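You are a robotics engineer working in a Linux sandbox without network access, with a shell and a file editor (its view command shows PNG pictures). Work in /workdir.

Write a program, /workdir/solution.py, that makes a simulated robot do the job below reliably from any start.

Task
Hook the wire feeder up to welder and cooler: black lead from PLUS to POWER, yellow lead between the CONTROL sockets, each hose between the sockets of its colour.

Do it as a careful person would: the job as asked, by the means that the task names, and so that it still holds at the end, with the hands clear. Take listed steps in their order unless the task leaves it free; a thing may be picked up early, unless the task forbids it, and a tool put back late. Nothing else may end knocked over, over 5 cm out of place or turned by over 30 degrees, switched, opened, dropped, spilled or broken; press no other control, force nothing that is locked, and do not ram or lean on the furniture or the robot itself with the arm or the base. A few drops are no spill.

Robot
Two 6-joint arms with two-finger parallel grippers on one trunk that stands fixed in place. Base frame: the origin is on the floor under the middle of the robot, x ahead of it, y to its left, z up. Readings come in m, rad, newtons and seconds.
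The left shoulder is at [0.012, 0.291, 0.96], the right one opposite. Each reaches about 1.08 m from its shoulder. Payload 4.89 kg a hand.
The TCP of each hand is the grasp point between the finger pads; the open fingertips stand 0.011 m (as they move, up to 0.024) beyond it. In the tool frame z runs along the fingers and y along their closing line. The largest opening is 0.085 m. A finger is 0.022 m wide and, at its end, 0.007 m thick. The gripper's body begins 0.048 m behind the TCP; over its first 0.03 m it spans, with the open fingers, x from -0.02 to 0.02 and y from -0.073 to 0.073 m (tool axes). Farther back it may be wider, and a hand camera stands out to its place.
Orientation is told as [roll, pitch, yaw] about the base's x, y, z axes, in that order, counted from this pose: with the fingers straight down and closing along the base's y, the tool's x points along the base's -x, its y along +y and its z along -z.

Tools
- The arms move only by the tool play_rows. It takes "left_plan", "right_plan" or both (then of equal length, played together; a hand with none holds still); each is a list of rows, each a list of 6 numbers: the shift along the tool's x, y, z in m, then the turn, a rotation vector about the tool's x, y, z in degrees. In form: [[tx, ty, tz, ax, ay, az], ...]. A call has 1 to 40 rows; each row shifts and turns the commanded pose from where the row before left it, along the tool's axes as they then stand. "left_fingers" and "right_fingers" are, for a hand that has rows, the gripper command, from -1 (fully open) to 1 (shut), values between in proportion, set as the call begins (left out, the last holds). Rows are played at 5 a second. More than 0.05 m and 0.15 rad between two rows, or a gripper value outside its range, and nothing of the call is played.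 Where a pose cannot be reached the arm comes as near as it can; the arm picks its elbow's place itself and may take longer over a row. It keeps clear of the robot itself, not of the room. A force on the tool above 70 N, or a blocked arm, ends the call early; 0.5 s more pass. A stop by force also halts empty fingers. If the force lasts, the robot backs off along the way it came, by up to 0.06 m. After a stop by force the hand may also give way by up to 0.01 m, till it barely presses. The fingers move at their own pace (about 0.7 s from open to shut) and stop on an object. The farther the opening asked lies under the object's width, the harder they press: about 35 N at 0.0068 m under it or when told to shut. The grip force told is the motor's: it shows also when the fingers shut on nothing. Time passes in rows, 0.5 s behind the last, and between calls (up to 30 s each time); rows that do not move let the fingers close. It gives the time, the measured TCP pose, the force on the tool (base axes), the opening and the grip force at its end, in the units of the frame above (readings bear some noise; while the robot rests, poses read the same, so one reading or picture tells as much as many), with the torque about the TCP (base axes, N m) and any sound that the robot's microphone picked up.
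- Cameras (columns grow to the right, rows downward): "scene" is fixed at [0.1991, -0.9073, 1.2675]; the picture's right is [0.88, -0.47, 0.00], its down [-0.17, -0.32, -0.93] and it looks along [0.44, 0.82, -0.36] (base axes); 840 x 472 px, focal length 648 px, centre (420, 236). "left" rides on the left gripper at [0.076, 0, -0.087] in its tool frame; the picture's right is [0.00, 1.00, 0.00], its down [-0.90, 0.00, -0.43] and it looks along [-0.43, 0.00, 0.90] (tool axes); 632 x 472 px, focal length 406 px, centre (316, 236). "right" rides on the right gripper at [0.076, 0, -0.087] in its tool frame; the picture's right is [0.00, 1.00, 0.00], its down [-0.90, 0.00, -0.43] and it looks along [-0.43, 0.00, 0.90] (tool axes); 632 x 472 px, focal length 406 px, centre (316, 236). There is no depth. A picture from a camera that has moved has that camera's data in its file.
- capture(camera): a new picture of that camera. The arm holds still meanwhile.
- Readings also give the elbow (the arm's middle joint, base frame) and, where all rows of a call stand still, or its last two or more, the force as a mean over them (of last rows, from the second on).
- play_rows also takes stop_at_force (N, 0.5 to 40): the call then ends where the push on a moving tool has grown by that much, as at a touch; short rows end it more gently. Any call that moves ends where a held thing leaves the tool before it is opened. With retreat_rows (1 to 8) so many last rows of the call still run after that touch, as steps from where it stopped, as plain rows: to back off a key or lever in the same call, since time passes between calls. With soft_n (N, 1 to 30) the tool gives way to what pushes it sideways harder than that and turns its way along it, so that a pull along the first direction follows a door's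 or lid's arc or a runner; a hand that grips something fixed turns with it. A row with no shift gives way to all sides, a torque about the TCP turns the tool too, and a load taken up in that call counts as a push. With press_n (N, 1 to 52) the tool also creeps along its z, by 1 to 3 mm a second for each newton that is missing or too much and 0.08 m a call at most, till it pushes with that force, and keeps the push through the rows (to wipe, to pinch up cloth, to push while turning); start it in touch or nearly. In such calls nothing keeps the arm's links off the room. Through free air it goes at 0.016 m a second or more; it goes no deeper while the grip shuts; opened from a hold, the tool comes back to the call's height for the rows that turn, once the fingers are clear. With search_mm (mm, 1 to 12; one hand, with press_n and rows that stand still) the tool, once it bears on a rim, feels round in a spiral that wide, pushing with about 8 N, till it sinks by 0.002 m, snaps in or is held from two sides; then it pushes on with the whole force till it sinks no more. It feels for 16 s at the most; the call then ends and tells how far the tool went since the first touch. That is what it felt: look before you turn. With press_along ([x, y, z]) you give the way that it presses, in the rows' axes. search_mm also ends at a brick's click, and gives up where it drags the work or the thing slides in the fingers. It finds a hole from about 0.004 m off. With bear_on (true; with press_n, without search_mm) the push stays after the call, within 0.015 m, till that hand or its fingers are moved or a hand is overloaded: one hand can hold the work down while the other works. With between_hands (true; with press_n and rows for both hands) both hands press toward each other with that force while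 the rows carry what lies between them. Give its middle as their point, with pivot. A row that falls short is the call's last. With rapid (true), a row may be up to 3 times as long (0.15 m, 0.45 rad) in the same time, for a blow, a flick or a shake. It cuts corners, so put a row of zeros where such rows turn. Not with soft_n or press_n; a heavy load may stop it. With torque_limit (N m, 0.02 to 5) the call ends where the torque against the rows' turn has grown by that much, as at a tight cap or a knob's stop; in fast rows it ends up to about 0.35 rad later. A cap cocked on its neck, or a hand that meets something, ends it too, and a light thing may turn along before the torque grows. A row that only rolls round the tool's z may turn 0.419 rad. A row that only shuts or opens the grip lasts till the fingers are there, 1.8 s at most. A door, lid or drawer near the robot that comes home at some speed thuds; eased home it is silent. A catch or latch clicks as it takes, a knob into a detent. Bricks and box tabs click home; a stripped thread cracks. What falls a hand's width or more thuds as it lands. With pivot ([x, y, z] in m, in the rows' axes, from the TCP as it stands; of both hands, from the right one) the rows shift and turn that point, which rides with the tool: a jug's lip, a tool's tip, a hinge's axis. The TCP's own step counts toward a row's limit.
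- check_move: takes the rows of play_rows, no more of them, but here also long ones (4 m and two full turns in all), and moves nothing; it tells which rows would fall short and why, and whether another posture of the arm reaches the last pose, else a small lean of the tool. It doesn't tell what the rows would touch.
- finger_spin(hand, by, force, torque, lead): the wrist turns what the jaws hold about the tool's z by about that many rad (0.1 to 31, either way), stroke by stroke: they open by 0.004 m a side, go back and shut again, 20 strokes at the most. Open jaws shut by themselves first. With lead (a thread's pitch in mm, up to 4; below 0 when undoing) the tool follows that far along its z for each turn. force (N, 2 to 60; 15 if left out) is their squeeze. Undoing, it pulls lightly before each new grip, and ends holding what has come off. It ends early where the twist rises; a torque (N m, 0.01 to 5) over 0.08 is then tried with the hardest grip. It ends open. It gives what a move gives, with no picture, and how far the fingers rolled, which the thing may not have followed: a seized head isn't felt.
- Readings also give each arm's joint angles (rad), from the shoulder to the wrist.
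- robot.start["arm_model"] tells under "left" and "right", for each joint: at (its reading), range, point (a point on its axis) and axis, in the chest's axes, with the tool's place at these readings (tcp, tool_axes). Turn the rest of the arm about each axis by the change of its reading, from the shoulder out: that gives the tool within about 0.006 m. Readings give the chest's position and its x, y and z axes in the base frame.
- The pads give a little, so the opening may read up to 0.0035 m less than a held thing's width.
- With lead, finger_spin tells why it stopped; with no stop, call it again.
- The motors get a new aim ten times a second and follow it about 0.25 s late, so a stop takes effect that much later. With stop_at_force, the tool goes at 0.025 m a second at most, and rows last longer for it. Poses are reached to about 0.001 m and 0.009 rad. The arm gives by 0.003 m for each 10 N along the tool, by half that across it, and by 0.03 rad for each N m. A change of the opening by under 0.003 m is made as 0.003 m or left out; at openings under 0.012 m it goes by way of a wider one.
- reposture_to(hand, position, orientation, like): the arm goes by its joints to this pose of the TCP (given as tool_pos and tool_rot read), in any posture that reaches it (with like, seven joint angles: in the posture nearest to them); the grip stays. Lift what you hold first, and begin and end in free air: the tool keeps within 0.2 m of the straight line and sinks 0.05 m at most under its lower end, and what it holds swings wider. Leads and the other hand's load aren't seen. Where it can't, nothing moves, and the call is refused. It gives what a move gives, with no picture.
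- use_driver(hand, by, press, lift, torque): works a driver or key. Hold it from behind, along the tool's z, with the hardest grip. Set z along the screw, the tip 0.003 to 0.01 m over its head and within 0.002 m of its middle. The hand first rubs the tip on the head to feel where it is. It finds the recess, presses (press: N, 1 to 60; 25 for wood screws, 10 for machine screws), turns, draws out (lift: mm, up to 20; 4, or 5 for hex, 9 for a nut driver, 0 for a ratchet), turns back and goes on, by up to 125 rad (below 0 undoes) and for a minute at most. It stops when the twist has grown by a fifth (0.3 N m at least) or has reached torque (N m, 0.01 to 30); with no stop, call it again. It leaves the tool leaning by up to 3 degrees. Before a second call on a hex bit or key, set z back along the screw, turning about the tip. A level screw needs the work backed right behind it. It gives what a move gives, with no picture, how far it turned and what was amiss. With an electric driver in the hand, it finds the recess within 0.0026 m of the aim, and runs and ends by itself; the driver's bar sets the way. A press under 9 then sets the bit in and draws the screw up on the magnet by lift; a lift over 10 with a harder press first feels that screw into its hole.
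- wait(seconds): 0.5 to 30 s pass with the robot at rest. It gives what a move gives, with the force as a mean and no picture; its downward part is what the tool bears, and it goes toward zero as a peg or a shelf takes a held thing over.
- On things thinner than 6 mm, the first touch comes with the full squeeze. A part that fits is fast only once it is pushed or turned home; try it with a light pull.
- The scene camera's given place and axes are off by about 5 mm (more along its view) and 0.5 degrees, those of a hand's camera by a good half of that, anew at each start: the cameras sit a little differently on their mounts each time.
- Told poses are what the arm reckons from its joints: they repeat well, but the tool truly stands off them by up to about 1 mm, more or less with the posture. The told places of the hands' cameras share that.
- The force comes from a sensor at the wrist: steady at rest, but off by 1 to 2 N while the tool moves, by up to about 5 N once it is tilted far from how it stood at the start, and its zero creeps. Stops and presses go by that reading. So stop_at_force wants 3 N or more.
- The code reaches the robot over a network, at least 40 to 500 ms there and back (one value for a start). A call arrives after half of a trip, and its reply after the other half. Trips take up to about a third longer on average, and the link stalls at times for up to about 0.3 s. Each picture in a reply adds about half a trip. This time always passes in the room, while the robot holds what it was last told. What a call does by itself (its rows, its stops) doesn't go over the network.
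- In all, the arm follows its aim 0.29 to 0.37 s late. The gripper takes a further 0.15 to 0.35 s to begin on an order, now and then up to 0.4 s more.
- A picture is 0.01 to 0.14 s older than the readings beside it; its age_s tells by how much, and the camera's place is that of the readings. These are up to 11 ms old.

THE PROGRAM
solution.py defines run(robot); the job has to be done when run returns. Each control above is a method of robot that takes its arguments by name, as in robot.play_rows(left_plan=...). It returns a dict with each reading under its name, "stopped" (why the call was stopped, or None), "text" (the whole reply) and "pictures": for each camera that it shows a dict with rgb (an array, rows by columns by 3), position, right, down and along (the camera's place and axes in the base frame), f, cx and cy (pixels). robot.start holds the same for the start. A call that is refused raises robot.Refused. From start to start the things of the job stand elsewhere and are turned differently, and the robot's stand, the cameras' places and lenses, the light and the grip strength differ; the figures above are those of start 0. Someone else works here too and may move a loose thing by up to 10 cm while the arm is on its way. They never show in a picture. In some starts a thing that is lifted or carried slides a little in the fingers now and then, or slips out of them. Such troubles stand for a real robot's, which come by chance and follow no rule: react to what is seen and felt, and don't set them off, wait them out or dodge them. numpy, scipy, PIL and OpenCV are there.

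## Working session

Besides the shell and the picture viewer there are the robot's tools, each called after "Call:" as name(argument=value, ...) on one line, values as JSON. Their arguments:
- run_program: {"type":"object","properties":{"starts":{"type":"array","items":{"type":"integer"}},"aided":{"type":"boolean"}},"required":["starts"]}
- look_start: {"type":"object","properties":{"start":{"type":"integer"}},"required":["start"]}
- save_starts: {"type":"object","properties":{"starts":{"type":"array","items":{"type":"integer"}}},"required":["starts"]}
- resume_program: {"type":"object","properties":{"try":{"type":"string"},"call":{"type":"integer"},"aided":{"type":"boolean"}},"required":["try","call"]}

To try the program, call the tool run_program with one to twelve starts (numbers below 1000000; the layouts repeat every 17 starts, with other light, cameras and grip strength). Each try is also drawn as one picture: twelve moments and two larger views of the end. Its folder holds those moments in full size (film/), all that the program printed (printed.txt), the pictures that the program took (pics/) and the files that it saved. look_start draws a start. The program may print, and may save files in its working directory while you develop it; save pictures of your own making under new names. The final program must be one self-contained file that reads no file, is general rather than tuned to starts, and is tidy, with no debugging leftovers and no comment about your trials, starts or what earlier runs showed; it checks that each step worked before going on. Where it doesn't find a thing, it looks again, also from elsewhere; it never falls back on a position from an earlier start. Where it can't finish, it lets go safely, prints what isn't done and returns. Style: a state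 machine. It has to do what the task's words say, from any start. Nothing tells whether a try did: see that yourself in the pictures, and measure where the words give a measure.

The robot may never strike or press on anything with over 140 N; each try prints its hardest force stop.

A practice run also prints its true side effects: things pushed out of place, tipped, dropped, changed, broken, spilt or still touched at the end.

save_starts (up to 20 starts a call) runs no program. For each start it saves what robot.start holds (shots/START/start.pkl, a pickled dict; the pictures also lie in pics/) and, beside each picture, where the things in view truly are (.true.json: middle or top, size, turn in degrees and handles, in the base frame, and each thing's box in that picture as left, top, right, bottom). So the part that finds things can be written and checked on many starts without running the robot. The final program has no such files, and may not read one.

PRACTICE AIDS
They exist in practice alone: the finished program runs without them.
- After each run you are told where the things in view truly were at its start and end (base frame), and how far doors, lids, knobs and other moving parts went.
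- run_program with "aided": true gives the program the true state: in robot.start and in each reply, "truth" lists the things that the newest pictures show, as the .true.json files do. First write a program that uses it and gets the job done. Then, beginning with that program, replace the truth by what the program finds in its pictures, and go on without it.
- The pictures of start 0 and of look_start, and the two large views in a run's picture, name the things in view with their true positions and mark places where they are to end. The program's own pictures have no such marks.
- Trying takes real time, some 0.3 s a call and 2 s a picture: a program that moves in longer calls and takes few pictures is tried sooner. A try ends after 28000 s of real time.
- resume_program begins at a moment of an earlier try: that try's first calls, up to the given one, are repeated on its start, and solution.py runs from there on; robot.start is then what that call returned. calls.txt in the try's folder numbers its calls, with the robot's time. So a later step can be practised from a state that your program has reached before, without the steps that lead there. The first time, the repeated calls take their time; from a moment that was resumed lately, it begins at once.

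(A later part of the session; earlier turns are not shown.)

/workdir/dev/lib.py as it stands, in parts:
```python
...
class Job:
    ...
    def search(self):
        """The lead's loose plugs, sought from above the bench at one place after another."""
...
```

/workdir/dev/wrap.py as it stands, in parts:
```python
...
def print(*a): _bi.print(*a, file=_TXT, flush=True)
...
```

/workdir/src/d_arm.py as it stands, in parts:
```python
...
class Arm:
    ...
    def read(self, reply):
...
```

```bash
cd /workdir && cat src/f_job.py
```

```text
# ---------------------------------------------------------------- the job

LINKS = (("black lead", "black", ("welder", "PLUS"), ("feeder", "POWER")),
         ("yellow lead", "yellow", ("welder", "CONTROL"), ("feeder", "CONTROL")),
         ("red hose", "red", ("feeder", "OUT"), ("cooler", "RETURN")),
         ("blue hose", "blue", ("feeder", "IN"), ("cooler", "SUPPLY")))
CARRY_HEIGHT = 0.08           # of a held plug over the bench: above the plugs that are seated
STAND_OFF = 0.012             # of the pin from its socket before the push
STIFFNESS = 3300.0            # of the arm against a push, N/m
FRICTION = 18.0               # a push that the pads pass on without slipping
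CLEAR = 0.03                  # clutter that does not count
TRIES = 4                     # for each lead


class State(Enum):
    PARK = auto()
    SURVEY = auto()
    CHOOSE = auto()
    FIND = auto()
    FREE = auto()
    GRIP = auto()
    CARRY = auto()
    INSERT = auto()
    PRESS = auto()
    RELEASE = auto()
    PUT_DOWN = auto()
    INSPECT = auto()
    FINISH = auto()
    DONE = auto()


@dataclass(eq=False)
class Socket:
    name: str
    colour: str
    centre: np.ndarray
    heading: float
    plugged: bool = False

    def plug_at(self, depth):
        """A plug in line with the socket, the tip of its pin that far in."""
        return Plug(self.colour, self.centre + (depth - SHAPES[self.colour].grip) * ahead(self.heading), self.heading)

    @property
    def seated(self):
        return self.plug_at(SHAPES[self.colour].pin)


@dataclass(eq=False)
class Lead:
    name: str
    colour: str
    sockets: list
    failures: int = 0

    @property
    def open_sockets(self):
        return [socket for socket in self.sockets if not socket.plugged]


class Job:
    def __init__(self, robot):
        self.robot = robot
        self.arm = Arm(robot, "right")
        self.survey = Survey()
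        self.room = None
        self.leads = []
        self.lead = self.socket = self.plug = self.grip = self.held = None

    def run(self):
        steps = {State.PARK: self.park, State.SURVEY: self.survey_sockets, State.CHOOSE: self.choose,
                 State.FIND: self.find, State.GRIP: self.take, State.CARRY: self.carry, State.INSERT: self.insert,
                 State.RELEASE: self.release, State.PUT_DOWN: self.put_down, State.INSPECT: self.inspect,
                 State.FINISH: self.finish, State.FREE: self.free, State.PRESS: self.press_home}
        state = State.PARK
        while state is not State.DONE:
            state = steps[state]()

    def retry(self, reason, state=State.CHOOSE):
        print(f"{self.lead.name}: {reason}")
        self.lead.failures += 1
        return state

    # -- looking

    def look(self, poses):
        """A picture from the first of `poses` that the hand can take; None if there is none."""
        for pose in poses:
            if self.room.allows(pose, 0.015) and self.room.travel(pose):
                return self.arm.picture()
        return None

    def bench_view(self, picture, hide_seated=False):
        solids = [box.corners for box in self.room.boxes]
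        for socket in (socket for lead in self.leads for socket in lead.sockets if socket.plugged and hide_seated):
            solids.append(Box(Pose(socket.centre, level(socket.heading)), (-0.05, -0.009, -0.009), (0, 0.009, 0.009)).corners)
        return BenchView(picture, self.survey.mount, self.room.bench_z, solids)

    # -- the states

    def park(self):
        """Lifts both hands and takes the left one back beside the trunk, out of the way."""
        left = Arm(self.robot, "left")
        left.nudge(0.05 * UP, 0.03)
        left.line(Pose(np.array([0.35, 0.42, left.pose.place[2]]), left.pose.axes), 0.04)
        self.arm.nudge(0.03 * UP, 0.03)
        return State.SURVEY

    def survey_sockets(self):
        machines, home = {}, self.arm.pose.place
        for shift, heading in product(([0, 0, 0], [0, 0.2, 0], [0.15, 0, 0], [0.1, -0.2, 0]), (0, 40, 80, -40)):
            self.arm.line(Pose(home + shift, facing(heading * DEG, LEAN)), 0.035)
            self.survey.add(self.arm.picture())
            machines = group_rings(self.survey.rings)
            if len(machines) == len(MODELS):
                break
        else:
            print("The three machines were not found.")
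            return State.FINISH
        self.room = Room(self.arm, machines)
        lettering = {}
        for name, machine in sorted(machines.items(), key=lambda item: item[1].centre @ leftward(self.room.heading)):
            for turn, dip in ((30, 42), (0, 55), (0, 24), (-30, 42)):
                picture = self.look(viewpoint(machine.centre, machine.heading + turn * DEG, dip * DEG, distance,
                                              CAMERA_DIP + (5 - dip) * DEG) for distance in (0.25, 0.29, 0.33))
                if picture:
                    view = self.survey.add(picture)
                    self.room.update()
                    for ring, word in product(machine.rings, ("PLUS",)):
                        lettering[ring, word] = lettering.get((ring, word), 0) + label_likeness(view, ring.centre, machine.heading, word)

        def socket(colour, name, word):
            machine = machines[name]
            ring = max((r for r in machine.rings if r.colour == colour), key=lambda r: lettering.get((r, word), 0))
            return Socket(f"{name} {word}", colour, ring.centre, machine.heading)

        self.leads = [Lead(name, colour, [socket(colour, *end) for end in ends]) for name, colour, *ends in LINKS]
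        return State.CHOOSE

    def choose(self):
        self.lead = next((lead for lead in self.leads if lead.open_sockets and lead.failures < TRIES), None)
        return State.FIND if self.lead else State.INSPECT

    def search(self):
        """The lead's loose plugs, sought from above the bench at one place after another."""
        heading, plugs = self.room.heading, []
        middle = np.mean([socket.centre for socket in self.lead.sockets], 0) - SOCKET_HEIGHT * UP
        for right in (0.03, 0.25, -0.2, 0.45):
            target = middle - right * leftward(heading) - 0.16 * ahead(heading)
            picture = self.look(viewpoint(target, heading, 66 * DEG, distance, 10 * DEG) for distance in (0.42, 0.36))
            if picture:
                for plug in find_plugs(self.bench_view(picture, True), self.lead.colour):
                    if plug.score > 0.7 and all(length(plug.middle - other.middle) > 0.015 for other in plugs):
                        plugs.append(plug)
            if len(plugs) >= len(self.lead.open_sockets):
                break
        return sorted(plugs, key=lambda plug: -plug.score)[:len(self.lead.open_sockets)]

    def pair_up(self, plugs):
        """A socket and the plug for it. The end that leads the way goes first, so the lead stays untwisted."""
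        left = leftward(self.room.heading)
        sockets = sorted(self.lead.open_sockets, key=lambda socket: socket.centre @ left)
        if len(plugs) < len(sockets):
            return min(sockets, key=lambda socket: length(socket.centre - plugs[0].middle)), plugs[0]
        pairs = list(zip(sockets, sorted(plugs, key=lambda plug: plug.middle @ left)))
        return pairs[-1] if sum((socket.centre - plug.middle) @ left for socket, plug in pairs) > 0 else pairs[0]

    def examine(self, guess):
        """A plug's pose from two close views, and these views."""
        views, plug = [], guess
        side = np.sign(wrap(self.room.heading - guess.heading)) or 1
        for turns, dip, lean in (((55 * side, -55 * side, 90 * side, 130 * side), 50, 24),
                                 ((0, 20 * side, 45 * side, 90 * side, 150 * side), 66, 14)):
            picture = self.look(viewpoint(plug.at(0.035), plug.heading + turn * DEG, dip * DEG, distance, lean * DEG)
                                for turn in turns for distance in (0.2, 0.25))
            if picture is None:
                return None, views
            views.append(self.bench_view(picture))
            spread = ON_BENCH if len(views) == 1 else np.array([0.01, 0.01, 0.005, 20 * DEG, 8 * DEG])
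            plug = fit_plug(views, plug, spread)
        return (plug if plug.score > 0.4 else None), views

    def best_grip(self, poses, radius, views):
        """The first clear grip among `poses`, else the least cluttered; None if the hand can take none."""
        grips = []
        for pose in poses:
            if self.room.allows(pose, 0.005, 0.035) and self.room.allows(pose.backed(0.08), 0.01, 0.035):
                for gap in (0.006, 0.0045, 0.003):
                    grips.append(Grip(pose, 2 * (radius + gap), clutter(views, pose, 2 * (radius + gap) + 0.001)))
                    if grips[-1].clutter < CLEAR:
                        return grips[-1]
        return min(grips, key=lambda grip: grip.clutter, default=None)

    def plan_grip(self, plug, views):
        shape = plug.shape
        return self.best_grip((grip_pose(plug.at(shape.grip + back), plug.heading, plug.pitch, shape.radius - 0.001, lean)
                               for lean, back in product((LEAN, 28 * DEG), (0, 0.004, -0.003))), shape.radius, views)

    def find(self):
        self.arm.fingers(WIDEST)
        plugs = self.search()
        if not plugs:
            return self.retry("no loose plug found")
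        self.socket, guess = self.pair_up(plugs)
        self.plug, self.views = self.examine(guess)
        if self.plug is None:
            return self.retry("the plug did not show at a close look")
        resting = self.room.bench_z + self.plug.shape.radius
        if abs(self.plug.middle[2] - resting) < 0.0025 and abs(self.plug.pitch) < 4 * DEG:
            self.plug = fit_plug(self.views, replace(self.plug, middle=np.r_[self.plug.middle[:2], resting], pitch=0.0), ON_BENCH)
        self.grip = self.plan_grip(self.plug, self.views)
        return State.GRIP if self.grip and self.grip.clutter < 2 * CLEAR else State.FREE

    def plan_move(self, view):
        """Where on the bench the plug would lie clear of the other leads, not far from where it is."""
        plug, room = self.plug, self.room
        row = Pose(np.r_[self.socket.centre[:2], room.bench_z + plug.shape.radius], level(room.heading))
        now, anchor = row.local(plug.middle), row.local(np.array([socket.centre for socket in self.lead.sockets]))
        around = grid(np.arange(-0.04, 0.031, 0.007), np.arange(-0.04, 0.041, 0.004), [0])
        weights = ramp(abs(around[:, 1]), 0.045, 0.022)
        best, cheapest = None, np.inf
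        for place in grid(np.arange(-0.19, -0.085, 0.02), now[1] + np.arange(-0.14, 0.141, 0.01), [0]):
            spot = replace(plug, middle=row.points(place), heading=room.heading, pitch=0.0)
            cost = ((view.thing_at(spot.pose.points(around), but=plug.colour) * weights).mean() + 0.3 * length(place - now)
                    + 0.2 * length(place) + 2 * max(0, length(place - anchor).max() - 0.26)
                    + 0.05 * ramp(length(place - now), 0.025, 0.015))
            if cost < cheapest and self.arm.reaches(grip_pose(spot.middle, spot.heading, 0, 0, LEAN)):
                best, cheapest = spot, cost
        return best

    def free(self):
        """Takes the lead by its cable and lays the plug where the fingers can get round it."""
        arm, room, plug, radius = self.arm, self.room, self.plug, self.plug.shape.cable
        self.lead.failures += 0.5
        picture = self.look(viewpoint(plug.at(0.06), room.heading, 68 * DEG, distance, 8 * DEG) for distance in (0.36, 0.42))
        if picture is None:
            return State.CHOOSE
        view = self.bench_view(picture)
        grip = self.best_grip((grip_pose(place, heading + turn, 0, radius - 0.001, lean)
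                               for place, heading in trace_cable(view, plug)[1:]
                               for turn in (0, np.pi) if abs(wrap(heading + turn - room.heading)) < 110 * DEG
                               for lean in (6 * DEG, 22 * DEG)), radius, [view, *self.views])
        spot = self.plan_move(view)
        self.note("cable", grip, grip and float(length(grip.pose.place - plug.middle)))
        if grip is None or spot is None:
            return self.retry("no place to take the cable")
        if self.descend(grip) is None:
            return self.retry("a finger landed on something")
        arm.fingers(0)
        self.note("cable opening", arm.opening)
        if 0.003 < arm.opening < 2 * radius + 0.002:
            start = arm.pose
            turn = wrap(spot.heading - plug.heading)
            turn = np.clip(wrap(start.angles[0] - room.heading) + turn, -100 * DEG, 100 * DEG) - wrap(start.angles[0] - room.heading)
            place = spot.middle + level(turn) @ (start.place - plug.middle)
            goal = Pose(np.r_[place[:2], start.place[2]], level(turn) @ start.axes)
            lift = 0.025 * UP
            if room.gaps([start.toward(goal, share) for share in np.linspace(0, 1, 12)], arm.opening)[0].min() > 0.004:
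                arm.nudge(lift, 0.005, stop_at_force=8)
                arm.line(goal.shifted(lift), 0.005, stop_at_force=8)
                arm.nudge((start.place[2] - arm.pose.place[2]) * UP, 0.004, stop_at_force=5)
        self.let_go()
        return State.CHOOSE

    def carried(self):
        pose = self.arm.pose @ self.held
        return Plug(self.lead.colour, pose.place, bearing(pose.axes[:, 0]), np.arcsin(pose.axes[2, 0]))

    def hold(self, plug):
        """Notes where `plug` sits in the hand; the pads centre it and line it up."""
        tool = self.arm.pose
        self.held = Pose(tool.local(plug.middle) * [1, 0, 1], facing(0, tool.angles[1] - plug.pitch).T)
        self.room.load = self.held.points(grid([plug.shape.grip], [-0.005, 0.005], [-0.005, 0.005]))

    def let_go(self):
        self.arm.fingers(self.arm.opening + 0.012)
        self.held, self.room.load = None, np.zeros((0, 3))
        self.arm.line(self.arm.pose.backed(0.08), 0.012)

    def descend(self, grip):
        """Lowers the fingers to `grip`, feeling for the bench. Gives the height of the bench, as felt
        or else as seen; None, with the hand back up, where something is in the way."""
        arm, bench_z = self.arm, self.room.bench_z
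        arm.fingers(grip.opening)
        if not self.room.travel(grip.pose.backed(0.06)):
            return None
        arm.settle(grip.pose.backed(0.06))
        aim = grip.pose.place[2] - lowest(0, grip.pose.angles[1])
        deeper = 0.005 if aim < bench_z + 0.002 else 0.0
        free = (arm.line(grip.pose.backed(0.012), 0.005, stop_at_force=4)
                and arm.line(grip.pose.backed(-deeper), 0.002, stop_at_force=4))
        felt = arm.pose.place[2] - lowest(arm.opening, arm.pose.angles[1])
        self.note("touch", not free, felt - bench_z)
        if felt > aim + 0.002:
            arm.line(grip.pose.backed(0.08), 0.012)
            return None
        if not free:
            arm.line(arm.pose.backed(0.0018), 0.002)
        return felt if deeper and not free else bench_z

    def take(self):
        arm, plug = self.arm, self.plug
        bench_z = self.descend(self.grip)
        if bench_z is None:
            return self.retry("a finger landed on something")
        arm.fingers(0)
        if abs(arm.opening - 2 * plug.shape.radius) > 0.002:
            self.let_go()
            return self.retry("the fingers did not close on the plug alone")
        self.hold(replace(plug, middle=plug.middle + (bench_z - self.room.bench_z) * UP))
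        return State.CARRY

    def bring(self, plug):
        return plug.pose @ self.held.inverse

    def check_hold(self):
        view = self.bench_view(self.arm.picture())
        seen = fit_plug([view], self.carried(), np.array([0.004, 0.002, 0.003, 1 * DEG, 8 * DEG]), in_hand=True)
        self.note("hold", seen)
        return seen

    def carry(self):
        arm = self.arm
        self.check_hold()
        rise = self.room.bench_z + CARRY_HEIGHT - self.carried().middle[2]
        above = self.bring(self.socket.plug_at(-0.035)).shifted((CARRY_HEIGHT - SOCKET_HEIGHT) * UP)
        before = self.bring(self.socket.plug_at(-STAND_OFF))
        if arm.line(arm.pose.backed(rise / np.cos(LEAN)), 0.012) and self.room.travel(above, 4) and arm.line(before, 0.008):
            arm.settle(before)
            self.check_hold()
            return State.INSERT
        if arm.opening < 0.005 or "left" in str(arm.stopped):
            self.let_go()
            return self.retry("the plug slipped out")
        return self.retry(f"the carry was stopped", State.PUT_DOWN)

    def depth(self):
        """How far the held plug's pin is in its socket."""
        return (self.carried().at(0) - self.socket.centre) @ ahead(self.socket.heading)

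    def load(self):
        """The hand's push on the socket: inward, to the left and up."""
        return (self.unloaded - self.arm.force) @ level(self.socket.heading)

    def step(self, inward):
        """A short move into the socket that gives way to side forces."""
        shift = np.r_[inward, -0.5 * self.load()[1:] / STIFFNESS]
        self.arm.nudge(level(self.socket.heading) @ shift, rest=3)
        self.note("push", self.depth(), self.load())

    def push(self, force, depth):
        """Pushes till the plug snaps in (True), or up to that force or depth."""
        for _ in range(25):
            if self.arm.snapped or self.arm.stopped or self.load()[0] > force or self.depth() > depth:
                break
            self.step(0.003)
        snapped = self.arm.snapped
        for _ in range(3):
            if abs(self.load()[0]) > 4:
                self.step(-0.85 * self.load()[0] / STIFFNESS)
        return snapped

    def insert(self):
        arm, shape = self.arm, SHAPES[self.lead.colour]
        arm.play([], rest=3)
        self.unloaded = arm.force
        self.step(0.003 - self.depth())
        if self.load()[0] > 5 and self.depth() < 0.002:
            way = arm.pose.axes.T @ ahead(self.socket.heading)
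            arm.play([], rest=3, press_n=10, search_mm=5, press_along=way.tolist())
            arm.play([], rest=3)
            self.note("search", self.depth(), self.load())
        if self.push(FRICTION, shape.pin + 0.002):
            return State.RELEASE
        if self.depth() > 0.4 * shape.pin:
            return State.PRESS
        arm.nudge(-0.04 * ahead(self.socket.heading), 0.005)
        return self.retry("the pin did not go in", State.PUT_DOWN)

    def press_home(self):
        """The pads alone would slip: straddles the cable and pushes on the plug's tapered end."""
        arm, shape, plug = self.arm, SHAPES[self.lead.colour], self.carried()
        arm.fingers(arm.opening + 0.006)
        arm.line(grip_pose(plug.at(shape.length + 0.005 + PAD), plug.heading, 0, 0.015, LEAN), 0.006)
        self.hold(plug.moved([-0.005, 0, 0, 0, 0]))
        arm.fingers(0.0105)
        self.unloaded = arm.force
        if self.push(52, shape.pin + 0.008):
            return State.RELEASE
        self.let_go()
        return self.retry("the plug did not latch")

    def release(self):
        self.let_go()
        self.socket.plugged = True
        return State.CHOOSE

    def put_down(self):
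        arm = self.arm
        arm.nudge(-0.05 * ahead(self.room.heading), 0.01)
        drop = self.carried().middle[2] - self.room.bench_z - SHAPES[self.lead.colour].radius
        arm.nudge(-drop * UP, 0.005, stop_at_force=5)
        self.let_go()
        return State.CHOOSE

    def inspect(self):
        self.arm.fingers(WIDEST)
        for machine in self.room.machines.values():
            for turn in (-25, 25):
                self.look(viewpoint(machine.centre - 0.03 * ahead(machine.heading), machine.heading + turn * DEG, 58 * DEG, d, 16 * DEG) for d in (0.25, 0.3))
        return State.FINISH

    def finish(self):
        if self.room:
            self.room.travel(self.arm.pose.shifted(0.1 * UP - 0.1 * ahead(self.room.heading)))
        for lead in self.leads:
            for socket in lead.open_sockets:
                print(f"Not done: {lead.name} at {socket.name}.")
        return State.DONE

    def note(self, *things):
        pass


def run(robot):
    Job(robot).run()
```

```bash
cd /workdir && cat dev/wrap.py dev/build.py dev/brief.sh dev/tools.py dev/exp1.py dev/t_exam.py dev/t_hold.py; ls runs; ls runs/008* | head -30
```

```text
# ---- development wrapper (never part of the final file)
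import pickle as _pickle, traceback as _tb, time as _time
np.set_printoptions(suppress=True, linewidth=200)
_LOG = []
import builtins as _bi
_TXT = open('log.txt', 'w')
def print(*a): _bi.print(*a, file=_TXT, flush=True)
_S = {'clock': 0, 'truth': [], 'state': '', 'job': None}
def _mm(x): return np.round(np.asarray(x) * 1e3, 1).tolist()
def _true_plugs(colour=None):
    out = []
    for t in _S['truth'] or []:
        if 'plug' in t['name'] and (colour is None or t['name'].startswith(colour)):
            c = t['name'].split()[0]; h = (t['yaw'] + 90) * DEG
            out.append(Plug(c, np.array(t['centre']) + ahead(h) * (SHAPES[c].length / 2 - SHAPES[c].grip), h, (t.get('tilt', 90) - 90) * DEG))
    return out
def _vs(p):
    T = _true_plugs(p.colour)
    if not T: return ''
    t = min(T, key=lambda t: length(t.middle - p.middle))
    return f"err {_mm(t.pose.local(p.middle))} h {wrap(p.heading - t.heading) / DEG:.1f} pitch {p.pitch / DEG:.1f}/{t.pitch / DEG:.1f}"
class _Proxy:
    def __init__(s, r): s.r = r; s.start = r.start; s.Refused = r.Refused; s.n = 0; _S['proxy'] = s
    def play_rows(s, **k):
        s.n += 1; rep = s.r.play_rows(**k); _S['clock'] = rep['clock']; _S['rep'] = rep
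        if rep['stopped'] and 'stop_at_force' not in k or rep.get('heard') or 'leant' in rep['text'] or 'search_mm' in k:
            print(f"   [{s.n}] stop:", rep['stopped'], 'heard:', rep.get('heard'), {a: b for a, b in rep.items() if not a.startswith(('left', 'right', 'text', 'pict', 'chest', 'clock', 'stop', 'truth', 'heard'))}, 'LEANT' * ('leant' in rep['text']))
        return rep
    def capture(s, **k):
        s.n += 1; rep = s.r.capture(**k); _S['truth'] = rep.get('truth'); j = _S['job']
        pic = dict(rep['pictures'][k['camera']]); pic['rgb'] = cv2.imencode('.png', np.ascontiguousarray(pic['rgb']))[1]
        _LOG.append(dict(n=s.n, state=_S['state'], picture=pic, truth=rep.get('truth'), pose=(j.arm.pose.place, j.arm.pose.axes), opening=j.arm.opening,
            mount=(j.survey.mount.place, j.survey.mount.axes), colour=j.lead.colour if j.lead else None, held=(j.held.place, j.held.axes) if j.held else None,
            machines={n: [(r.colour, r.centre, r.heading) for r in m.rings] for n, m in j.room.machines.items()} if j.room else None,
            bench=j.room.bench_z if j.room else None, plugged=[(q.name, q.colour, q.centre, q.heading, q.plugged) for l in j.leads for q in l.sockets]))
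        return rep
    def __getattr__(s, name): return getattr(s.r, name)
def _fmt(x, j):
    if isinstance(x, Plug):
        if j.held is not None:
            c = j.carried(); return f"sc {x.score:.2f} d {_mm(c.pose.local(x.middle))} dp {(x.pitch - c.pitch) / DEG:.1f} | belief {_vs(c)}"
        r = j.room; m = min((q for l in j.leads for q in l.sockets if q.colour == x.colour), key=lambda q: length(q.centre - x.middle))
        return f"{x.colour} sc {x.score:.2f} at {np.round(Pose(m.centre - SOCKET_HEIGHT * UP, level(m.heading)).local(x.middle) * 1e3).astype(int).tolist()} of {m.name} h {wrap(x.heading - m.heading) / DEG:.0f} {_vs(x)}"
    if isinstance(x, Grip): return f"grip open {x.opening * 1e3:.0f} lean {x.pose.angles[1] / DEG:.0f} clutter {x.clutter:.2f}"
    if isinstance(x, np.ndarray): return str(np.round(x, 1).tolist())
    if isinstance(x, float): return f"{x * 1e3:.1f}"
    if isinstance(x, (list, tuple)): return '; '.join(_fmt(y, j) for y in x if not isinstance(y, View) and not (isinstance(y, list) and y and isinstance(y[0], View)))
    if isinstance(x, Socket): return x.name
    return str(x)
def _note(j, tag, *things): print(f"   [{_S['proxy'].n}] {tag}", *[_fmt(t, j) for t in things])
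def _spy(name, state=False):
    f = getattr(Job, name)
    def g(j, *a, **k):
        if state: _S['state'] = name
        r = f(j, *a, **k)
        if state:
            if name not in ('choose', 'release', 'park'): print(f"[{_S['proxy'].n}] t={_S['clock']:.0f} {name} -> {r.name}")
            if name == 'survey_sockets' and j.room:
                print('   mount', _mm(j.survey.mount.place), np.round(turn_between(np.eye(3), j.survey.mount.axes) / DEG, 2), 'bench', _mm(j.room.bench_z),
                      [(n, round(m.heading / DEG, 1), _mm([r.centre[2] - 0.785 for r in m.rings])) for n, m in j.room.machines.items()])
        else: _note(j, name, r)
        return r
    setattr(Job, name, g)
for _n in _STATES: _spy(_n, True)
for _n in _SPIES: _spy(_n)
Job.note = _note
def run(robot):
    j = Job(_Proxy(robot)); _S['job'] = j
    try: j.run()
    except Exception: print(_tb.format_exc()); _bi.print(_tb.format_exc()[-600:])
    _bi.print('RESULT', [q.name for l in j.leads for q in l.open_sockets], 'failures', [l.failures for l in j.leads], 'clock', _S['clock'])
    _pickle.dump(_LOG, open('log.pkl', 'wb'))
import sys,re,glob
s=''.join(open(f).read() for f in sorted(glob.glob('/workdir/src/*.py'),key=lambda f:f.split('/')[-1].replace('b2_','b~')))
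open('/workdir/dev/lib.py','w').write(s)
if len(sys.argv)>1 and sys.argv[1]=='final':
    s=re.sub(r'\n    def note\(self, \*things\):\n        pass\n','',s)
    s=''.join(l for l in s.splitlines(True) if 'self.note(' not in l)
else:
    states=re.findall(r'State\.\w+: self\.(\w+)',s)
    spies=[n for n in ('search','pair_up','examine','plan_grip','plan_move') if f'def {n}(self' in s]
    s+=f'\n_STATES={states}\n_SPIES={spies}\n'+open('/workdir/dev/wrap.py').read()
open('/workdir/solution.py','w').write(s)
compile(s,'solution.py','exec'); print(len(s.splitlines()),'lines')
#!/bin/bash
f=$1/log.txt; [ -f $f ] || f=$1/printed.txt
grep -v -E "\] push|pair_up|\] hold|heard: snap|touch True -?0\.|-> (GRIP|CARRY|INSERT|RELEASE)$" $f | sed -E 's/ of (welder|feeder|cooler)//g; s/, /,/g' | cut -c1-${2:-170}
import pickle,sys,time,glob,os,subprocess
os.chdir('/workdir')
_s=''.join(open(f).read() for f in sorted(glob.glob('src/*.py'),key=lambda f:f.split('/')[-1].replace('b2_','b~')))
exec(_s)
np.set_printoptions(suppress=True,linewidth=200)
def load(run): return pickle.load(open(f'runs/{run}/log.pkl','rb'))
def pic(e):
    p=dict(e['picture']); p['rgb']=cv2.imdecode(p['rgb'],1); return p
def machines(e): return {n:Machine(MODELS[n],[Ring(*r) for r in rs]) for n,rs in e['machines'].items()}
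def bview(e,seated=False):
    solids=[b.corners for m in machines(e).values() for b in m.boxes]
    if seated:
        for n,c,ce,h,pl in e['plugged']:
            if pl: solids.append(Box(Pose(ce,level(h)),(-0.05,-0.009,-0.009),(0,0.009,0.009)).corners)
    return BenchView(pic(e),Pose(*e['mount']),e['bench'],solids)
def true_plugs(e,colour=None):
    out=[]
    for t in e['truth'] or []:
        if 'plug' in t['name'] and (colour is None or t['name'].startswith(colour)):
            c=t['name'].split()[0]; h=(t['yaw']+90)*DEG; p=(t.get('tilt',90)-90)*DEG
            out.append(Plug(c,np.array(t['centre'])+level(h,p)[:,0]*(SHAPES[c].length/2-SHAPES[c].grip),h,p))
    return out
def crop(im,c,r=70,z=3):
    im=np.clip(im,0,255).astype(np.uint8)
    if im.ndim==2: im=np.dstack([im]*3)
    M=np.array([[z,0,z*(r-c[0])],[0,z,z*(r-c[1])]],float)
    return cv2.warpAffine(im,M,(2*r*z,2*r*z),flags=cv2.INTER_CUBIC)
def draw(im,px,c,r=70,z=3,col=(0,255,0)):
    for p in px: cv2.circle(im,tuple(np.round((p-c+r)*z).astype(int).tolist()),1,col,-1)
    return im
def sheet(ims,cols,out='view/a.png'):
    ims=[np.clip(i,0,255).astype(np.uint8) for i in ims]; ims=[np.dstack([i]*3) if i.ndim==2 else i for i in ims]
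    while len(ims)%cols: ims.append(ims[0]*0)
    cv2.imwrite(out,np.vstack([np.hstack(ims[i:i+cols]) for i in range(0,len(ims),cols)])[...,::-1])

def _wrench(j):
    ax = level(j.socket.heading); P = j.socket.centre + 0.004 * ax[:, 0]
    F = j.unloaded - j.arm.force; T = j.unloaded_t - j.arm.torque
    return F @ ax, (T + np.cross(j.arm.pose.place - P, F)) @ ax
def _show(j, tag):
    F, M = _wrench(j); c = j.carried(); t = Pose(j.socket.centre, level(j.socket.heading)).local(c.at(0))
    print(f"X {tag:8s} tip {_mm(t)} F {np.round(F,1).tolist()} M {np.round(M,3).tolist()} pitch {c.pitch/DEG:.2f} head {wrap(c.heading-j.socket.heading)/DEG:.2f}", 'SNAP' * j.arm.snapped)
    return j.arm.snapped
def _move(j, shift, rot):
    ax = level(j.socket.heading); P = j.socket.centre + 0.004 * ax[:, 0]; R = spin(ax @ np.array(rot, float)); p = j.arm.pose
    j.arm.play([Pose(P + R @ (p.place - P) + ax @ np.array(shift, float), R @ p.axes)], rest=3)
def insert(j):
    arm = j.arm; arm.play([], rest=3); j.unloaded = arm.force; j.unloaded_t = arm.torque
    print('X ---', j.socket.name, list(k for k in _S['rep'] if 'right' in k))
    arm.play([], rest=3); _show(j, 'rest'); arm.play([], rest=3); _show(j, 'rest')
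    arm.nudge((0.002 - j.depth()) * ahead(j.socket.heading), rest=3); _show(j, 'in')
    for _ in range(8):
        if _wrench(j)[0][0] > 9: break
        _move(j, [0.002, 0, 0], [0, 0, 0])
        if _show(j, 'fwd'): return State.RELEASE
    for rot in ([0, 1, 0], [0, -1, 0], [0, -1, 0], [0, 1, 0], [0, 0, 1], [0, 0, -1], [0, 0, -1], [0, 0, 1]):
        _move(j, [0, 0, 0], np.array(rot) * 1.5 * DEG)
        if _show(j, f'r{rot[1]},{rot[2]}'): return State.RELEASE
    for _ in range(24):
        F, M = _wrench(j)
        if F[0] > 34 or j.depth() > SHAPES[j.lead.colour].pin + 0.004: break
        _move(j, [0.001, -0.7 * F[1] / STIFFNESS, -0.7 * F[2] / STIFFNESS], -0.05 * M * [0, 1, 1])
        if _show(j, 'null'):
            _move(j, [-F[0] / STIFFNESS * .8, 0, 0], [0, 0, 0]); return State.RELEASE
    _move(j, [-_wrench(j)[0][0] / STIFFNESS * .8, 0, 0], [0, 0, 0])
    return State.RELEASE
Job.insert = insert
_ex = Job.examine
def examine(j, guess):
    T = _true_plugs(guess.colour); t = min(T, key=lambda t: length(t.middle - guess.middle))
    p, views = _ex(j, t)
    return (p if p and p.colour != 'black' else replace(t, score=1)), views
Job.examine = examine
exec(open('dev/tools.py').read())
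rows=[]
for run in sys.argv[1:]:
    L=load(run); done=set()
    for i in range(2,len(L)):
        o,a,b=L[i-2:i+1]
        if not all(e['state']=='find' for e in (o,a,b)) or o['pose'][0][2]<1.0 or a['pose'][0][2]>0.98 or b['pose'][0][2]>0.98: continue
        c=b['colour']; vb=bview(b); T=true_plugs(b,c)
        if not T: continue
        t=min(T,key=lambda t:length(vb.project(t.middle)-[316,130]))
        key=(c,*np.round(t.middle,2))
        if key in done: continue
        done.add(key); vo=bview(o,True); va=bview(a); t0=time.time()
        P=find_plugs(vo,c)
        if not P: print(run,b['n'],c,'none'); continue
        g=min(P,key=lambda p:length(vo.project(p.middle)-vo.project(t.middle)))
        p1=triangulate(vo,va,g); free=fit_plug([va,vb],p1,ANYWHERE); p=settle_plug([va,vb],p1)
        f=lambda p:f"{p.score:.2f} {np.round(t.pose.local(p.middle)*1e3,1)} {wrap(p.heading-t.heading)/DEG:.0f} {(p.pitch-t.pitch)/DEG:.1f}"
        if c=='black' or p.score<0.8 or abs(t.pitch)>0.03 or t.middle[2]>0.752:
            print(run[2:],b['n'],c[:3],f"z{(t.middle[2]-0.74-t.shape.radius)*1e3:.0f} p{t.pitch/DEG:.0f} | {g.score:.2f} | {f(p1)} | {f(free)} | {f(p)} {time.time()-t0:.1f}s")
exec(open('dev/tools.py').read())
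for run in sys.argv[1:]:
    L=[e for e in load(run) if e['state'] in ('carry','take') and e['held']]; ref=None; out=[]
    for e in L:
        v=bview(e); pose=Pose(*e['pose'])@Pose(*e['held']); c=Plug(e['colour'],pose.place,bearing(pose.axes[:,0]),np.arcsin(pose.axes[2,0]))
        s=fit_plug([v],c,np.array([0.004,0.002,0.003,1*DEG,8*DEG]))
        d=np.r_[c.pose.local(s.middle)[[0,2]]*1e3,(s.pitch-c.pitch)/DEG,(c.pose.local(s.at(0)))[2]*1e3]
        T=true_plugs(e,c.colour); t=min(T,key=lambda t:length(t.middle-c.middle))
        td=np.r_[c.pose.local(t.middle)[[0,2]]*1e3,(t.pitch-c.pitch)/DEG]
        key=tuple(e['held'][0])
        if ref is None or ref[0]!=key: ref=(key,d,td,s.score); continue
        out.append(f"{c.colour[:3]} {ref[3]:.1f}/{s.score:.1f} {np.round(d-ref[1],1).tolist()} T{np.round(td-ref[2]).astype(int).tolist()}".replace(', ',','))
    print(run[2:],' | '.join(out))
002_start0
003_start0
004_start0
005_start3
006_start3
007_start0
007_start1
007_start2
007_start3
008_start3
008_start4
runs/008_start3:
calls.txt
film
film.png
log.pkl
log.txt
pics
printed.txt
solution.py

runs/008_start4:
calls.txt
film
film.png
log.pkl
log.txt
pics
printed.txt
solution.py
```

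View /workdir/runs/008_start3/film.png

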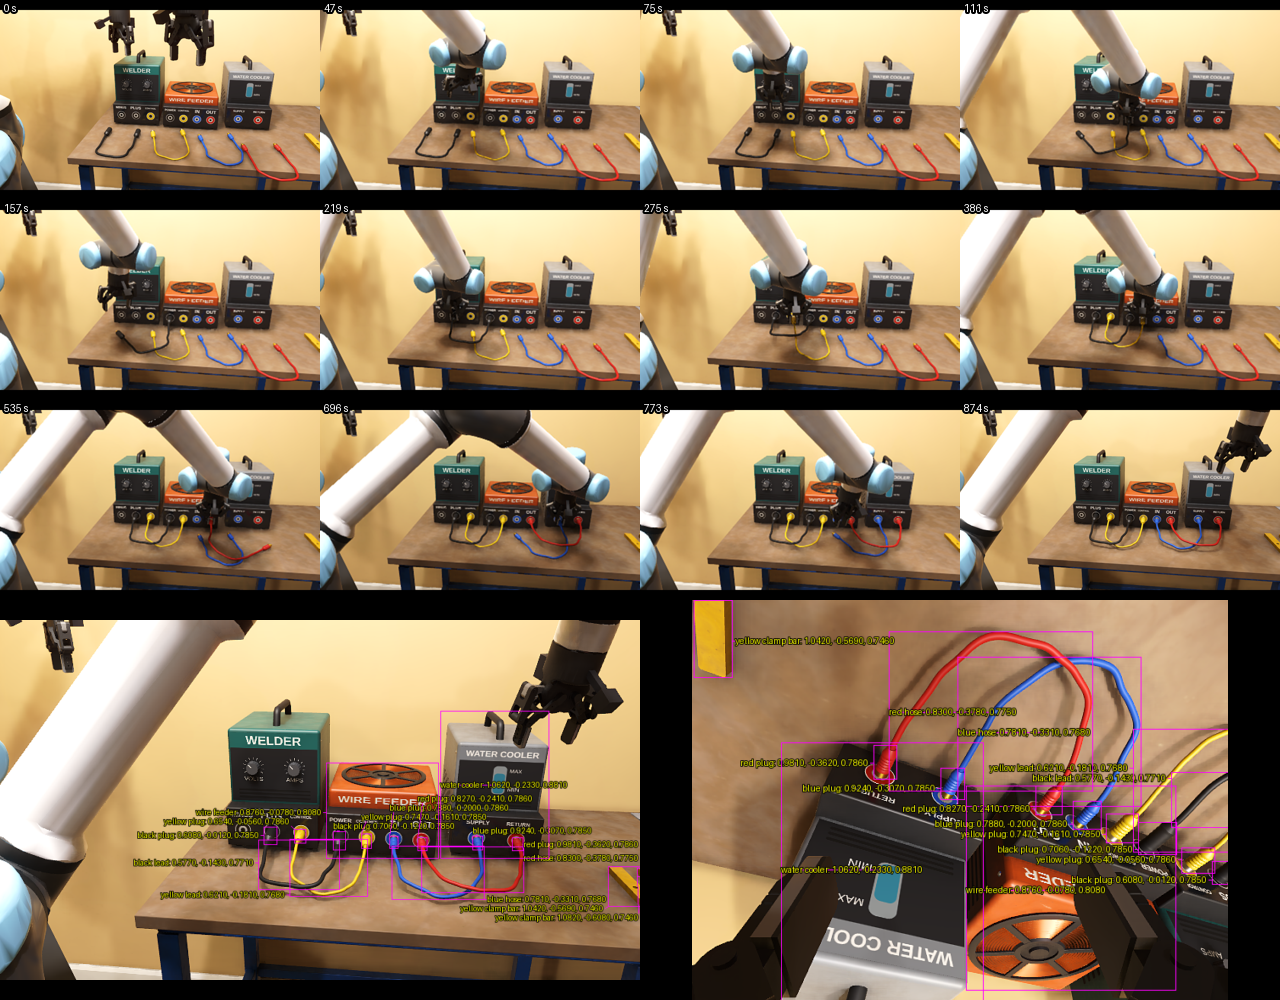

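```bash
cd /workdir && cat runs/008_start3/log.txt | grep -v "^X r" | cut -c1-170 | head -90
```

```text
[31] t=58 survey_sockets -> CHOOSE
   mount [1.7, 0.9, -0.3] [ 0.39  0.04 -0.05] bench 740.3 [('feeder', 43.5, [0.4, 0.4, 0.3, 0.2]), ('welder', 44.8, [0.4, 0.4, 0.4]), ('cooler', 43.1, [0.1, -0.0])]
   [34] search black sc 0.96 at [-96, 96, 10] of welder PLUS h -0 err [-2.9, -0.1, 0.5] h -0.4 pitch -0.1/0.0; black sc 0.87 at [-97, -24, 10] of welder PLUS h 0 err [-2.
   [34] pair_up feeder POWER; black sc 0.87 at [-97, -24, 10] of welder PLUS h 0 err [-2.5, -0.0, 0.5] h 0.3 pitch -0.1/0.0
   [38] examine black sc 0.67 at [-96, -24, 9] of welder PLUS h -0 err [-1.6, 0.5, -0.3] h -0.5 pitch 0.2/0.0
   [38] plan_grip grip open 33 lean 18 clutter 0.00
[38] t=72 find -> GRIP
   [45] touch True -0.2
[47] t=90 take -> CARRY
   [48] hold sc 0.68 d [1.3, 0.4, -0.6] dp -2.4 | belief err [-1.8, -0.4, 0.1] h 0.7 pitch 0.1/0.0
   [53] hold sc 0.65 d [0.1, 0.4, 0.3] dp -3.2 | belief err [-1.5, 0.6, -0.6] h 0.3 pitch -0.0/0.0
[53] t=99 carry -> INSERT
X --- feeder POWER ['right_tool_pos', 'right_tool_rot', 'right_force', 'right_mean force', 'right_ft_torque', 'right_opening', 'right_finger_force', 'right_joint angles',
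X in       tip [1.4, -0.3, -1.0] F [0.9, 0.1, 0.0] M [0.022, 0.187, 0.005] pitch -0.04 head -0.19 
X fwd      tip [3.2, -0.4, -0.5] F [3.7, -0.4, -1.3] M [-0.018, 0.097, 0.006] pitch -0.15 head -0.19 
X fwd      tip [5.6, -0.2, -0.1] F [4.1, -1.8, -1.1] M [0.007, 0.114, -0.017] pitch -0.09 head -0.04 
X fwd      tip [6.9, -0.3, -0.2] F [3.7, -1.9, -0.6] M [-0.09, 0.112, -0.035] pitch -0.21 head 0.01 
X fwd      tip [8.0, -0.3, -0.0] F [7.8, -2.2, -1.5] M [-0.026, 0.055, -0.026] pitch -0.32 head -0.01 
X fwd      tip [8.9, -0.3, -0.3] F [11.0, -2.1, -2.3] M [-0.046, -0.031, -0.021] pitch -0.44 head -0.07 
X null     tip [9.9, -0.4, -0.2] F [9.9, 0.4, -2.4] M [-0.116, -0.006, -0.049] pitch -0.61 head 0.05 
X null     tip [9.9, -0.4, -0.2] F [13.1, -1.2, -3.2] M [-0.06, 0.04, -0.038] pitch -0.84 head 0.20 
X null     tip [11.9, -0.1, -0.4] F [9.0, -1.1, -0.5] M [-0.061, -0.048, -0.04] pitch -0.84 head 0.21 
   [74] stop: None heard: snap {} 
X null     tip [12.7, -0.4, -0.3] F [9.1, 0.6, -0.3] M [-0.062, -0.039, -0.035] pitch -0.84 head 0.02 SNAP
   [80] search black sc 0.94 at [-117, 40, 10] of welder PLUS h 39 err [-2.1, 0.5, -0.5] h 0.3 pitch -0.0/0.0
   [80] pair_up welder PLUS; black sc 0.94 at [-117, 40, 10] of welder PLUS h 39 err [-2.1, 0.5, -0.5] h 0.3 pitch -0.0/0.0
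   [84] examine black sc 0.80 at [-117, 40, 10] of welder PLUS h 38 err [-1.7, 0.8, -0.4] h -0.7 pitch -0.1/0.0
   [84] plan_grip grip open 33 lean 18 clutter 0.00
[84] t=157 find -> GRIP
   [91] touch True 0.1
[93] t=175 take -> CARRY
   [94] hold sc 0.60 d [0.6, 1.2, -0.4] dp -2.8 | belief err [-1.6, -0.1, 0.7] h -0.5 pitch -0.1/0.0
   [101] hold sc 0.70 d [0.5, 0.6, -0.7] dp -2.4 | belief err [-1.8, -0.4, 0.6] h -0.3 pitch -0.3/0.0
[101] t=188 carry -> INSERT
X --- welder PLUS ['right_tool_pos', 'right_tool_rot', 'right_force', 'right_mean force', 'right_ft_torque', 'right_opening', 'right_finger_force', 'right_joint angles', 
X in       tip [1.5, 0.0, 0.4] F [0.3, -0.6, -0.9] M [0.116, -0.068, 0.054] pitch -0.46 head -0.12 
X fwd      tip [2.1, -0.0, 0.3] F [3.2, -0.1, -1.8] M [0.079, -0.042, 0.033] pitch -0.46 head -0.12 
X fwd      tip [3.5, -0.2, 0.4] F [6.4, -1.3, -2.7] M [0.13, -0.048, 0.066] pitch -0.57 head -0.01 
X fwd      tip [4.6, -0.4, 0.2] F [9.3, -0.4, -2.8] M [0.163, 0.005, 0.098] pitch -0.63 head -0.18 
X null     tip [6.7, -0.3, 0.5] F [3.6, -1.3, -1.5] M [0.08, -0.08, 0.052] pitch -0.46 head -0.18 
X null     tip [7.0, -0.2, 0.5] F [5.8, 0.5, -0.2] M [0.041, -0.069, 0.051] pitch -1.03 head -0.30 
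X null     tip [7.4, -0.3, 0.6] F [8.6, -0.5, -0.4] M [0.066, -0.061, 0.041] pitch -1.14 head -0.18 
X null     tip [7.9, -0.3, 0.4] F [10.7, 0.9, -1.3] M [0.069, -0.097, 0.025] pitch -1.66 head -0.81 
X null     tip [8.0, -0.4, 0.5] F [12.2, -0.2, -1.4] M [0.068, -0.121, 0.036] pitch -1.72 head -0.70 
X null     tip [8.6, -0.4, 0.4] F [15.1, 0.1, -1.7] M [0.028, -0.05, 0.037] pitch -2.58 head -0.70 
X null     tip [9.0, -0.4, 0.5] F [16.9, 0.3, -1.6] M [0.024, -0.065, 0.02] pitch -2.58 head -0.81 
X null     tip [9.1, -0.4, 0.4] F [18.6, 0.8, -0.2] M [0.051, -0.005, 0.034] pitch -2.86 head -0.81 
X null     tip [9.5, -0.3, 0.2] F [20.6, 0.9, -0.3] M [0.048, -0.017, 0.046] pitch -2.92 head -0.81 
X null     tip [12.2, -0.4, 0.2] F [17.3, -0.1, 0.7] M [0.046, 0.085, 0.017] pitch -2.75 head -1.25 
X null     tip [12.2, -0.3, 0.2] F [19.4, 1.0, 0.1] M [0.032, 0.06, -0.04] pitch -2.86 head -1.25 
   [128] stop: None heard: snap {} 
X null     tip [13.3, -0.4, 0.3] F [19.3, -1.1, 0.1] M [0.063, 0.093, -0.002] pitch -2.86 head -1.10 SNAP
   [134] search yellow sc 1.00 at [-96, -23, 9] of welder CONTROL h 13 err [-0.9, 1.7, 0.5] h -0.3 pitch 0.0/0.0; yellow sc 1.00 at [-61, -1, 9] of feeder CONTROL h 14 er
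   [134] pair_up welder CONTROL; yellow sc 1.00 at [-96, -23, 9] of welder CONTROL h 13 err [-0.9, 1.7, 0.5] h -0.3 pitch 0.0/0.0
   [138] examine yellow sc 1.00 at [-97, -24, 9] of welder CONTROL h 13 err [-1.3, 1.3, 0.6] h -0.3 pitch 0.8/0.0
   [138] plan_grip grip open 31 lean 18 clutter 0.00
[138] t=257 find -> GRIP
   [143] touch True 0.0
[145] t=272 take -> CARRY
   [146] hold sc 0.71 d [0.1, 0.4, -0.4] dp -0.6 | belief err [-1.6, 0.0, -0.4] h -0.4 pitch 0.1/0.0
   [153] hold sc 0.86 d [0.5, 0.2, -1.1] dp -0.4 | belief err [-1.8, 0.1, 0.8] h 0.0 pitch -0.4/0.0
[153] t=284 carry -> INSERT
X --- welder CONTROL ['right_tool_pos', 'right_tool_rot', 'right_force', 'right_mean force', 'right_ft_torque', 'right_opening', 'right_finger_force', 'right_joint angles
X in       tip [1.1, 0.3, -0.1] F [1.1, 0.7, 0.2] M [-0.039, -0.03, -0.017] pitch -0.47 head 0.21 
X fwd      tip [1.7, -0.1, -0.3] F [5.3, -0.9, -0.2] M [-0.034, 0.03, -0.023] pitch -0.58 head 0.30 
X fwd      tip [2.7, -0.2, 0.2] F [10.1, -0.6, -1.7] M [-0.074, -0.06, -0.025] pitch -0.81 head 0.30 
X null     tip [4.3, -0.3, 0.6] F [6.6, -0.5, -0.8] M [0.037, -0.137, 0.026] pitch -0.81 head -0.28 
X null     tip [4.1, -0.3, 0.5] F [9.3, 0.3, -1.8] M [0.03, -0.146, 0.038] pitch -1.55 head -0.36 
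X null     tip [4.4, -0.2, 0.4] F [11.5, 0.8, -0.3] M [-0.085, -0.041, -0.02] pitch -2.18 head -0.46 
X null     tip [4.6, -0.4, 0.5] F [13.4, -1.3, -1.9] M [-0.025, 0.016, -0.003] pitch -2.18 head -0.31 
X null     tip [4.9, -0.4, 0.5] F [15.8, -1.2, -0.7] M [0.016, 0.063, 0.005] pitch -2.36 head -0.36 
X null     tip [5.5, -0.4, 0.5] F [18.3, 0.6, -0.8] M [0.033, 0.043, 0.022] pitch -2.53 head -0.57 
X null     tip [5.6, -0.4, 0.4] F [19.5, -1.4, -1.0] M [0.055, 0.057, 0.018] pitch -2.59 head -0.42 
X null     tip [6.1, -0.4, 0.4] F [21.2, 0.8, -0.4] M [0.057, 0.032, 0.032] pitch -2.13 head -0.62 
   [176] stop: None heard: snap {} 
X null     tip [9.4, -0.4, 0.5] F [17.4, -0.3, -0.2] M [-0.008, 0.096, -0.001] pitch -1.78 head -0.43 SNAP
   [182] search yellow sc 1.00 at [-53, -3, 9] of feeder CONTROL h -10 err [-1.4, 0.6, -0.5] h -0.6 pitch 0.0/0.0
   [182] pair_up feeder CONTROL; yellow sc 1.00 at [-53, -3, 9] of feeder CONTROL h -10 err [-1.4, 0.6, -0.5] h -0.6 pitch 0.0/0.0
   [186] examine yellow sc 1.00 at [-53, -3, 9] of feeder CONTROL h -10 err [-1.5, 0.2, -0.6] h -0.6 pitch 1.1/0.0
   [186] plan_grip grip open 31 lean 18 clutter 0.00
[186] t=346 find -> GRIP
   [193] touch True -0.1
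[195] t=365 take -> CARRY
   [196] hold sc 0.80 d [0.9, 0.0, -1.1] dp 0.0 | belief err [-1.5, 0.5, 0.4] h 0.6 pitch 0.1/0.0
   [203] hold sc 0.94 d [1.1, 0.3, -0.5] dp -0.1 | belief err [-1.9, 0.1, -0.3] h 0.6 pitch 0.4/0.0
[203] t=376 carry -> INSERT
X --- feeder CONTROL ['right_tool_pos', 'right_tool_rot', 'right_force', 'right_mean force', 'right_ft_torque', 'right_opening', 'right_finger_force', 'right_joint angles
X in       tip [1.3, -0.1, 0.4] F [4.8, 0.1, 0.0] M [0.011, 0.127, -0.005] pitch 0.03 head 0.13 
X fwd      tip [2.4, -0.2, 0.0] F [8.2, -0.5, -0.7] M [0.028, 0.163, 0.031] pitch -0.03 head 0.13 
X fwd      tip [2.6, -0.1, 0.1] F [13.4, 0.4, -2.0] M [0.066, 0.13, 0.029] pitch -0.25 head 0.13 
```

```bash
cd /workdir && python3 - <<'E'
import re
for r in ('008_start3','008_start4'):
    blocks=open(f'runs/{r}/log.txt').read().split('X --- ')[1:]
    for b in blocks:
        name=b.split('[')[0]; L=[l for l in b.splitlines() if l.startswith('X ') and 'tip' in l]
        snap=any('SNAP' in l for l in L)
        seq=[]
        for l in L:
            m=re.search(r'X (\S+)\s+tip \[([-\d.]+).*F \[([-\d.]+)',l)
            if m.group(1) in ('in','fwd','null'): seq.append(f"{float(m.group(2)):.0f}:{float(m.group(3)):.0f}")
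        print(r[-1],name,'SNAP' if snap else 'NO',' '.join(seq))
E
grep -n -B1 -A12 "did not latch" runs/007_start*/log.txt | head -5; for r in 007_start0 007_start1 007_start3; do echo $r; grep -E "insert ->|press_home ->|stop:|latch" runs/$r/log.txt | cut -c1-140; done
```

```text
3 feeder POWER  SNAP 1:1 3:4 6:4 7:4 8:8 9:11 10:10 10:13 12:9 13:9
3 welder PLUS  SNAP 2:0 2:3 4:6 5:9 7:4 7:6 7:9 8:11 8:12 9:15 9:17 9:19 10:21 12:17 12:19 13:19
3 welder CONTROL  SNAP 1:1 2:5 3:10 4:7 4:9 4:12 5:13 5:16 6:18 6:20 6:21 9:17
3 feeder CONTROL  SNAP 1:5 2:8 3:13 4:10 4:12 4:14 5:17 5:18 6:21 6:24 6:24 10:17
3 feeder OUT  SNAP 1:-0 3:2 4:5 7:3 8:6 9:9 10:13 12:9 12:9 13:9
3 cooler RETURN  SNAP 2:0 2:4 4:6 7:4 8:6 8:10 9:9 9:12 9:14 10:16 13:11
3 cooler SUPPLY  NO 2:1 3:3 4:6 6:6 8:7 8:10 9:12 9:12 9:15 10:17 10:19 10:20 11:20 12:21 13:23 14:23 15:22 15:22 16:24 18:22
3 feeder IN  SNAP 2:2 3:4 4:7 7:6 8:7 9:11 10:10 10:13 10:16 10:18 11:21 13:20
4 welder PLUS  SNAP 2:5 3:6 4:9 7:6 7:10 8:10 8:13 8:16 9:18 9:19 12:20
4 feeder POWER  SNAP 2:2 3:5 4:8 6:6 7:10 8:12 8:14 8:17 8:18 9:21 9:23 12:15
4 welder CONTROL  SNAP 2:1 2:4 3:9 5:6 5:9 5:11 6:14 6:16 6:18 6:18 9:15 10:15
4 feeder CONTROL  SNAP 1:2 2:7 3:11 4:7 4:10 5:13 5:15 5:17 6:19 6:22 9:14
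4 cooler RETURN  SNAP 2:0 3:6 5:6 8:4 8:7 9:10 10:9 10:12 10:14 13:11
4 feeder OUT  SNAP 2:1 2:6 3:8 6:6 7:9 8:10 8:13 8:13 8:16 8:18 9:23 9:26 9:27 9:28 9:31 10:32 14:28
4 cooler SUPPLY  NO 2:0 3:3 4:7 5:10 7:6 8:7 8:9 8:11 8:13 9:14 9:17 9:19 10:22 11:23 11:23 12:23 13:24 14:25 15:24 15:27 15:28 17:25 19:22
4 feeder IN  SNAP 1:0 3:3 4:5 7:4 8:5 8:9 10:13 11:10 12:11 13:11
007_start0
007_start1
007_start3grep: runs/007_start*/log.txt: No such file or directory
grep: runs/007_start0/log.txt: No such file or directory
grep: runs/007_start1/log.txt: No such file or directory
grep: runs/007_start3/log.txt: No such file or directory
```

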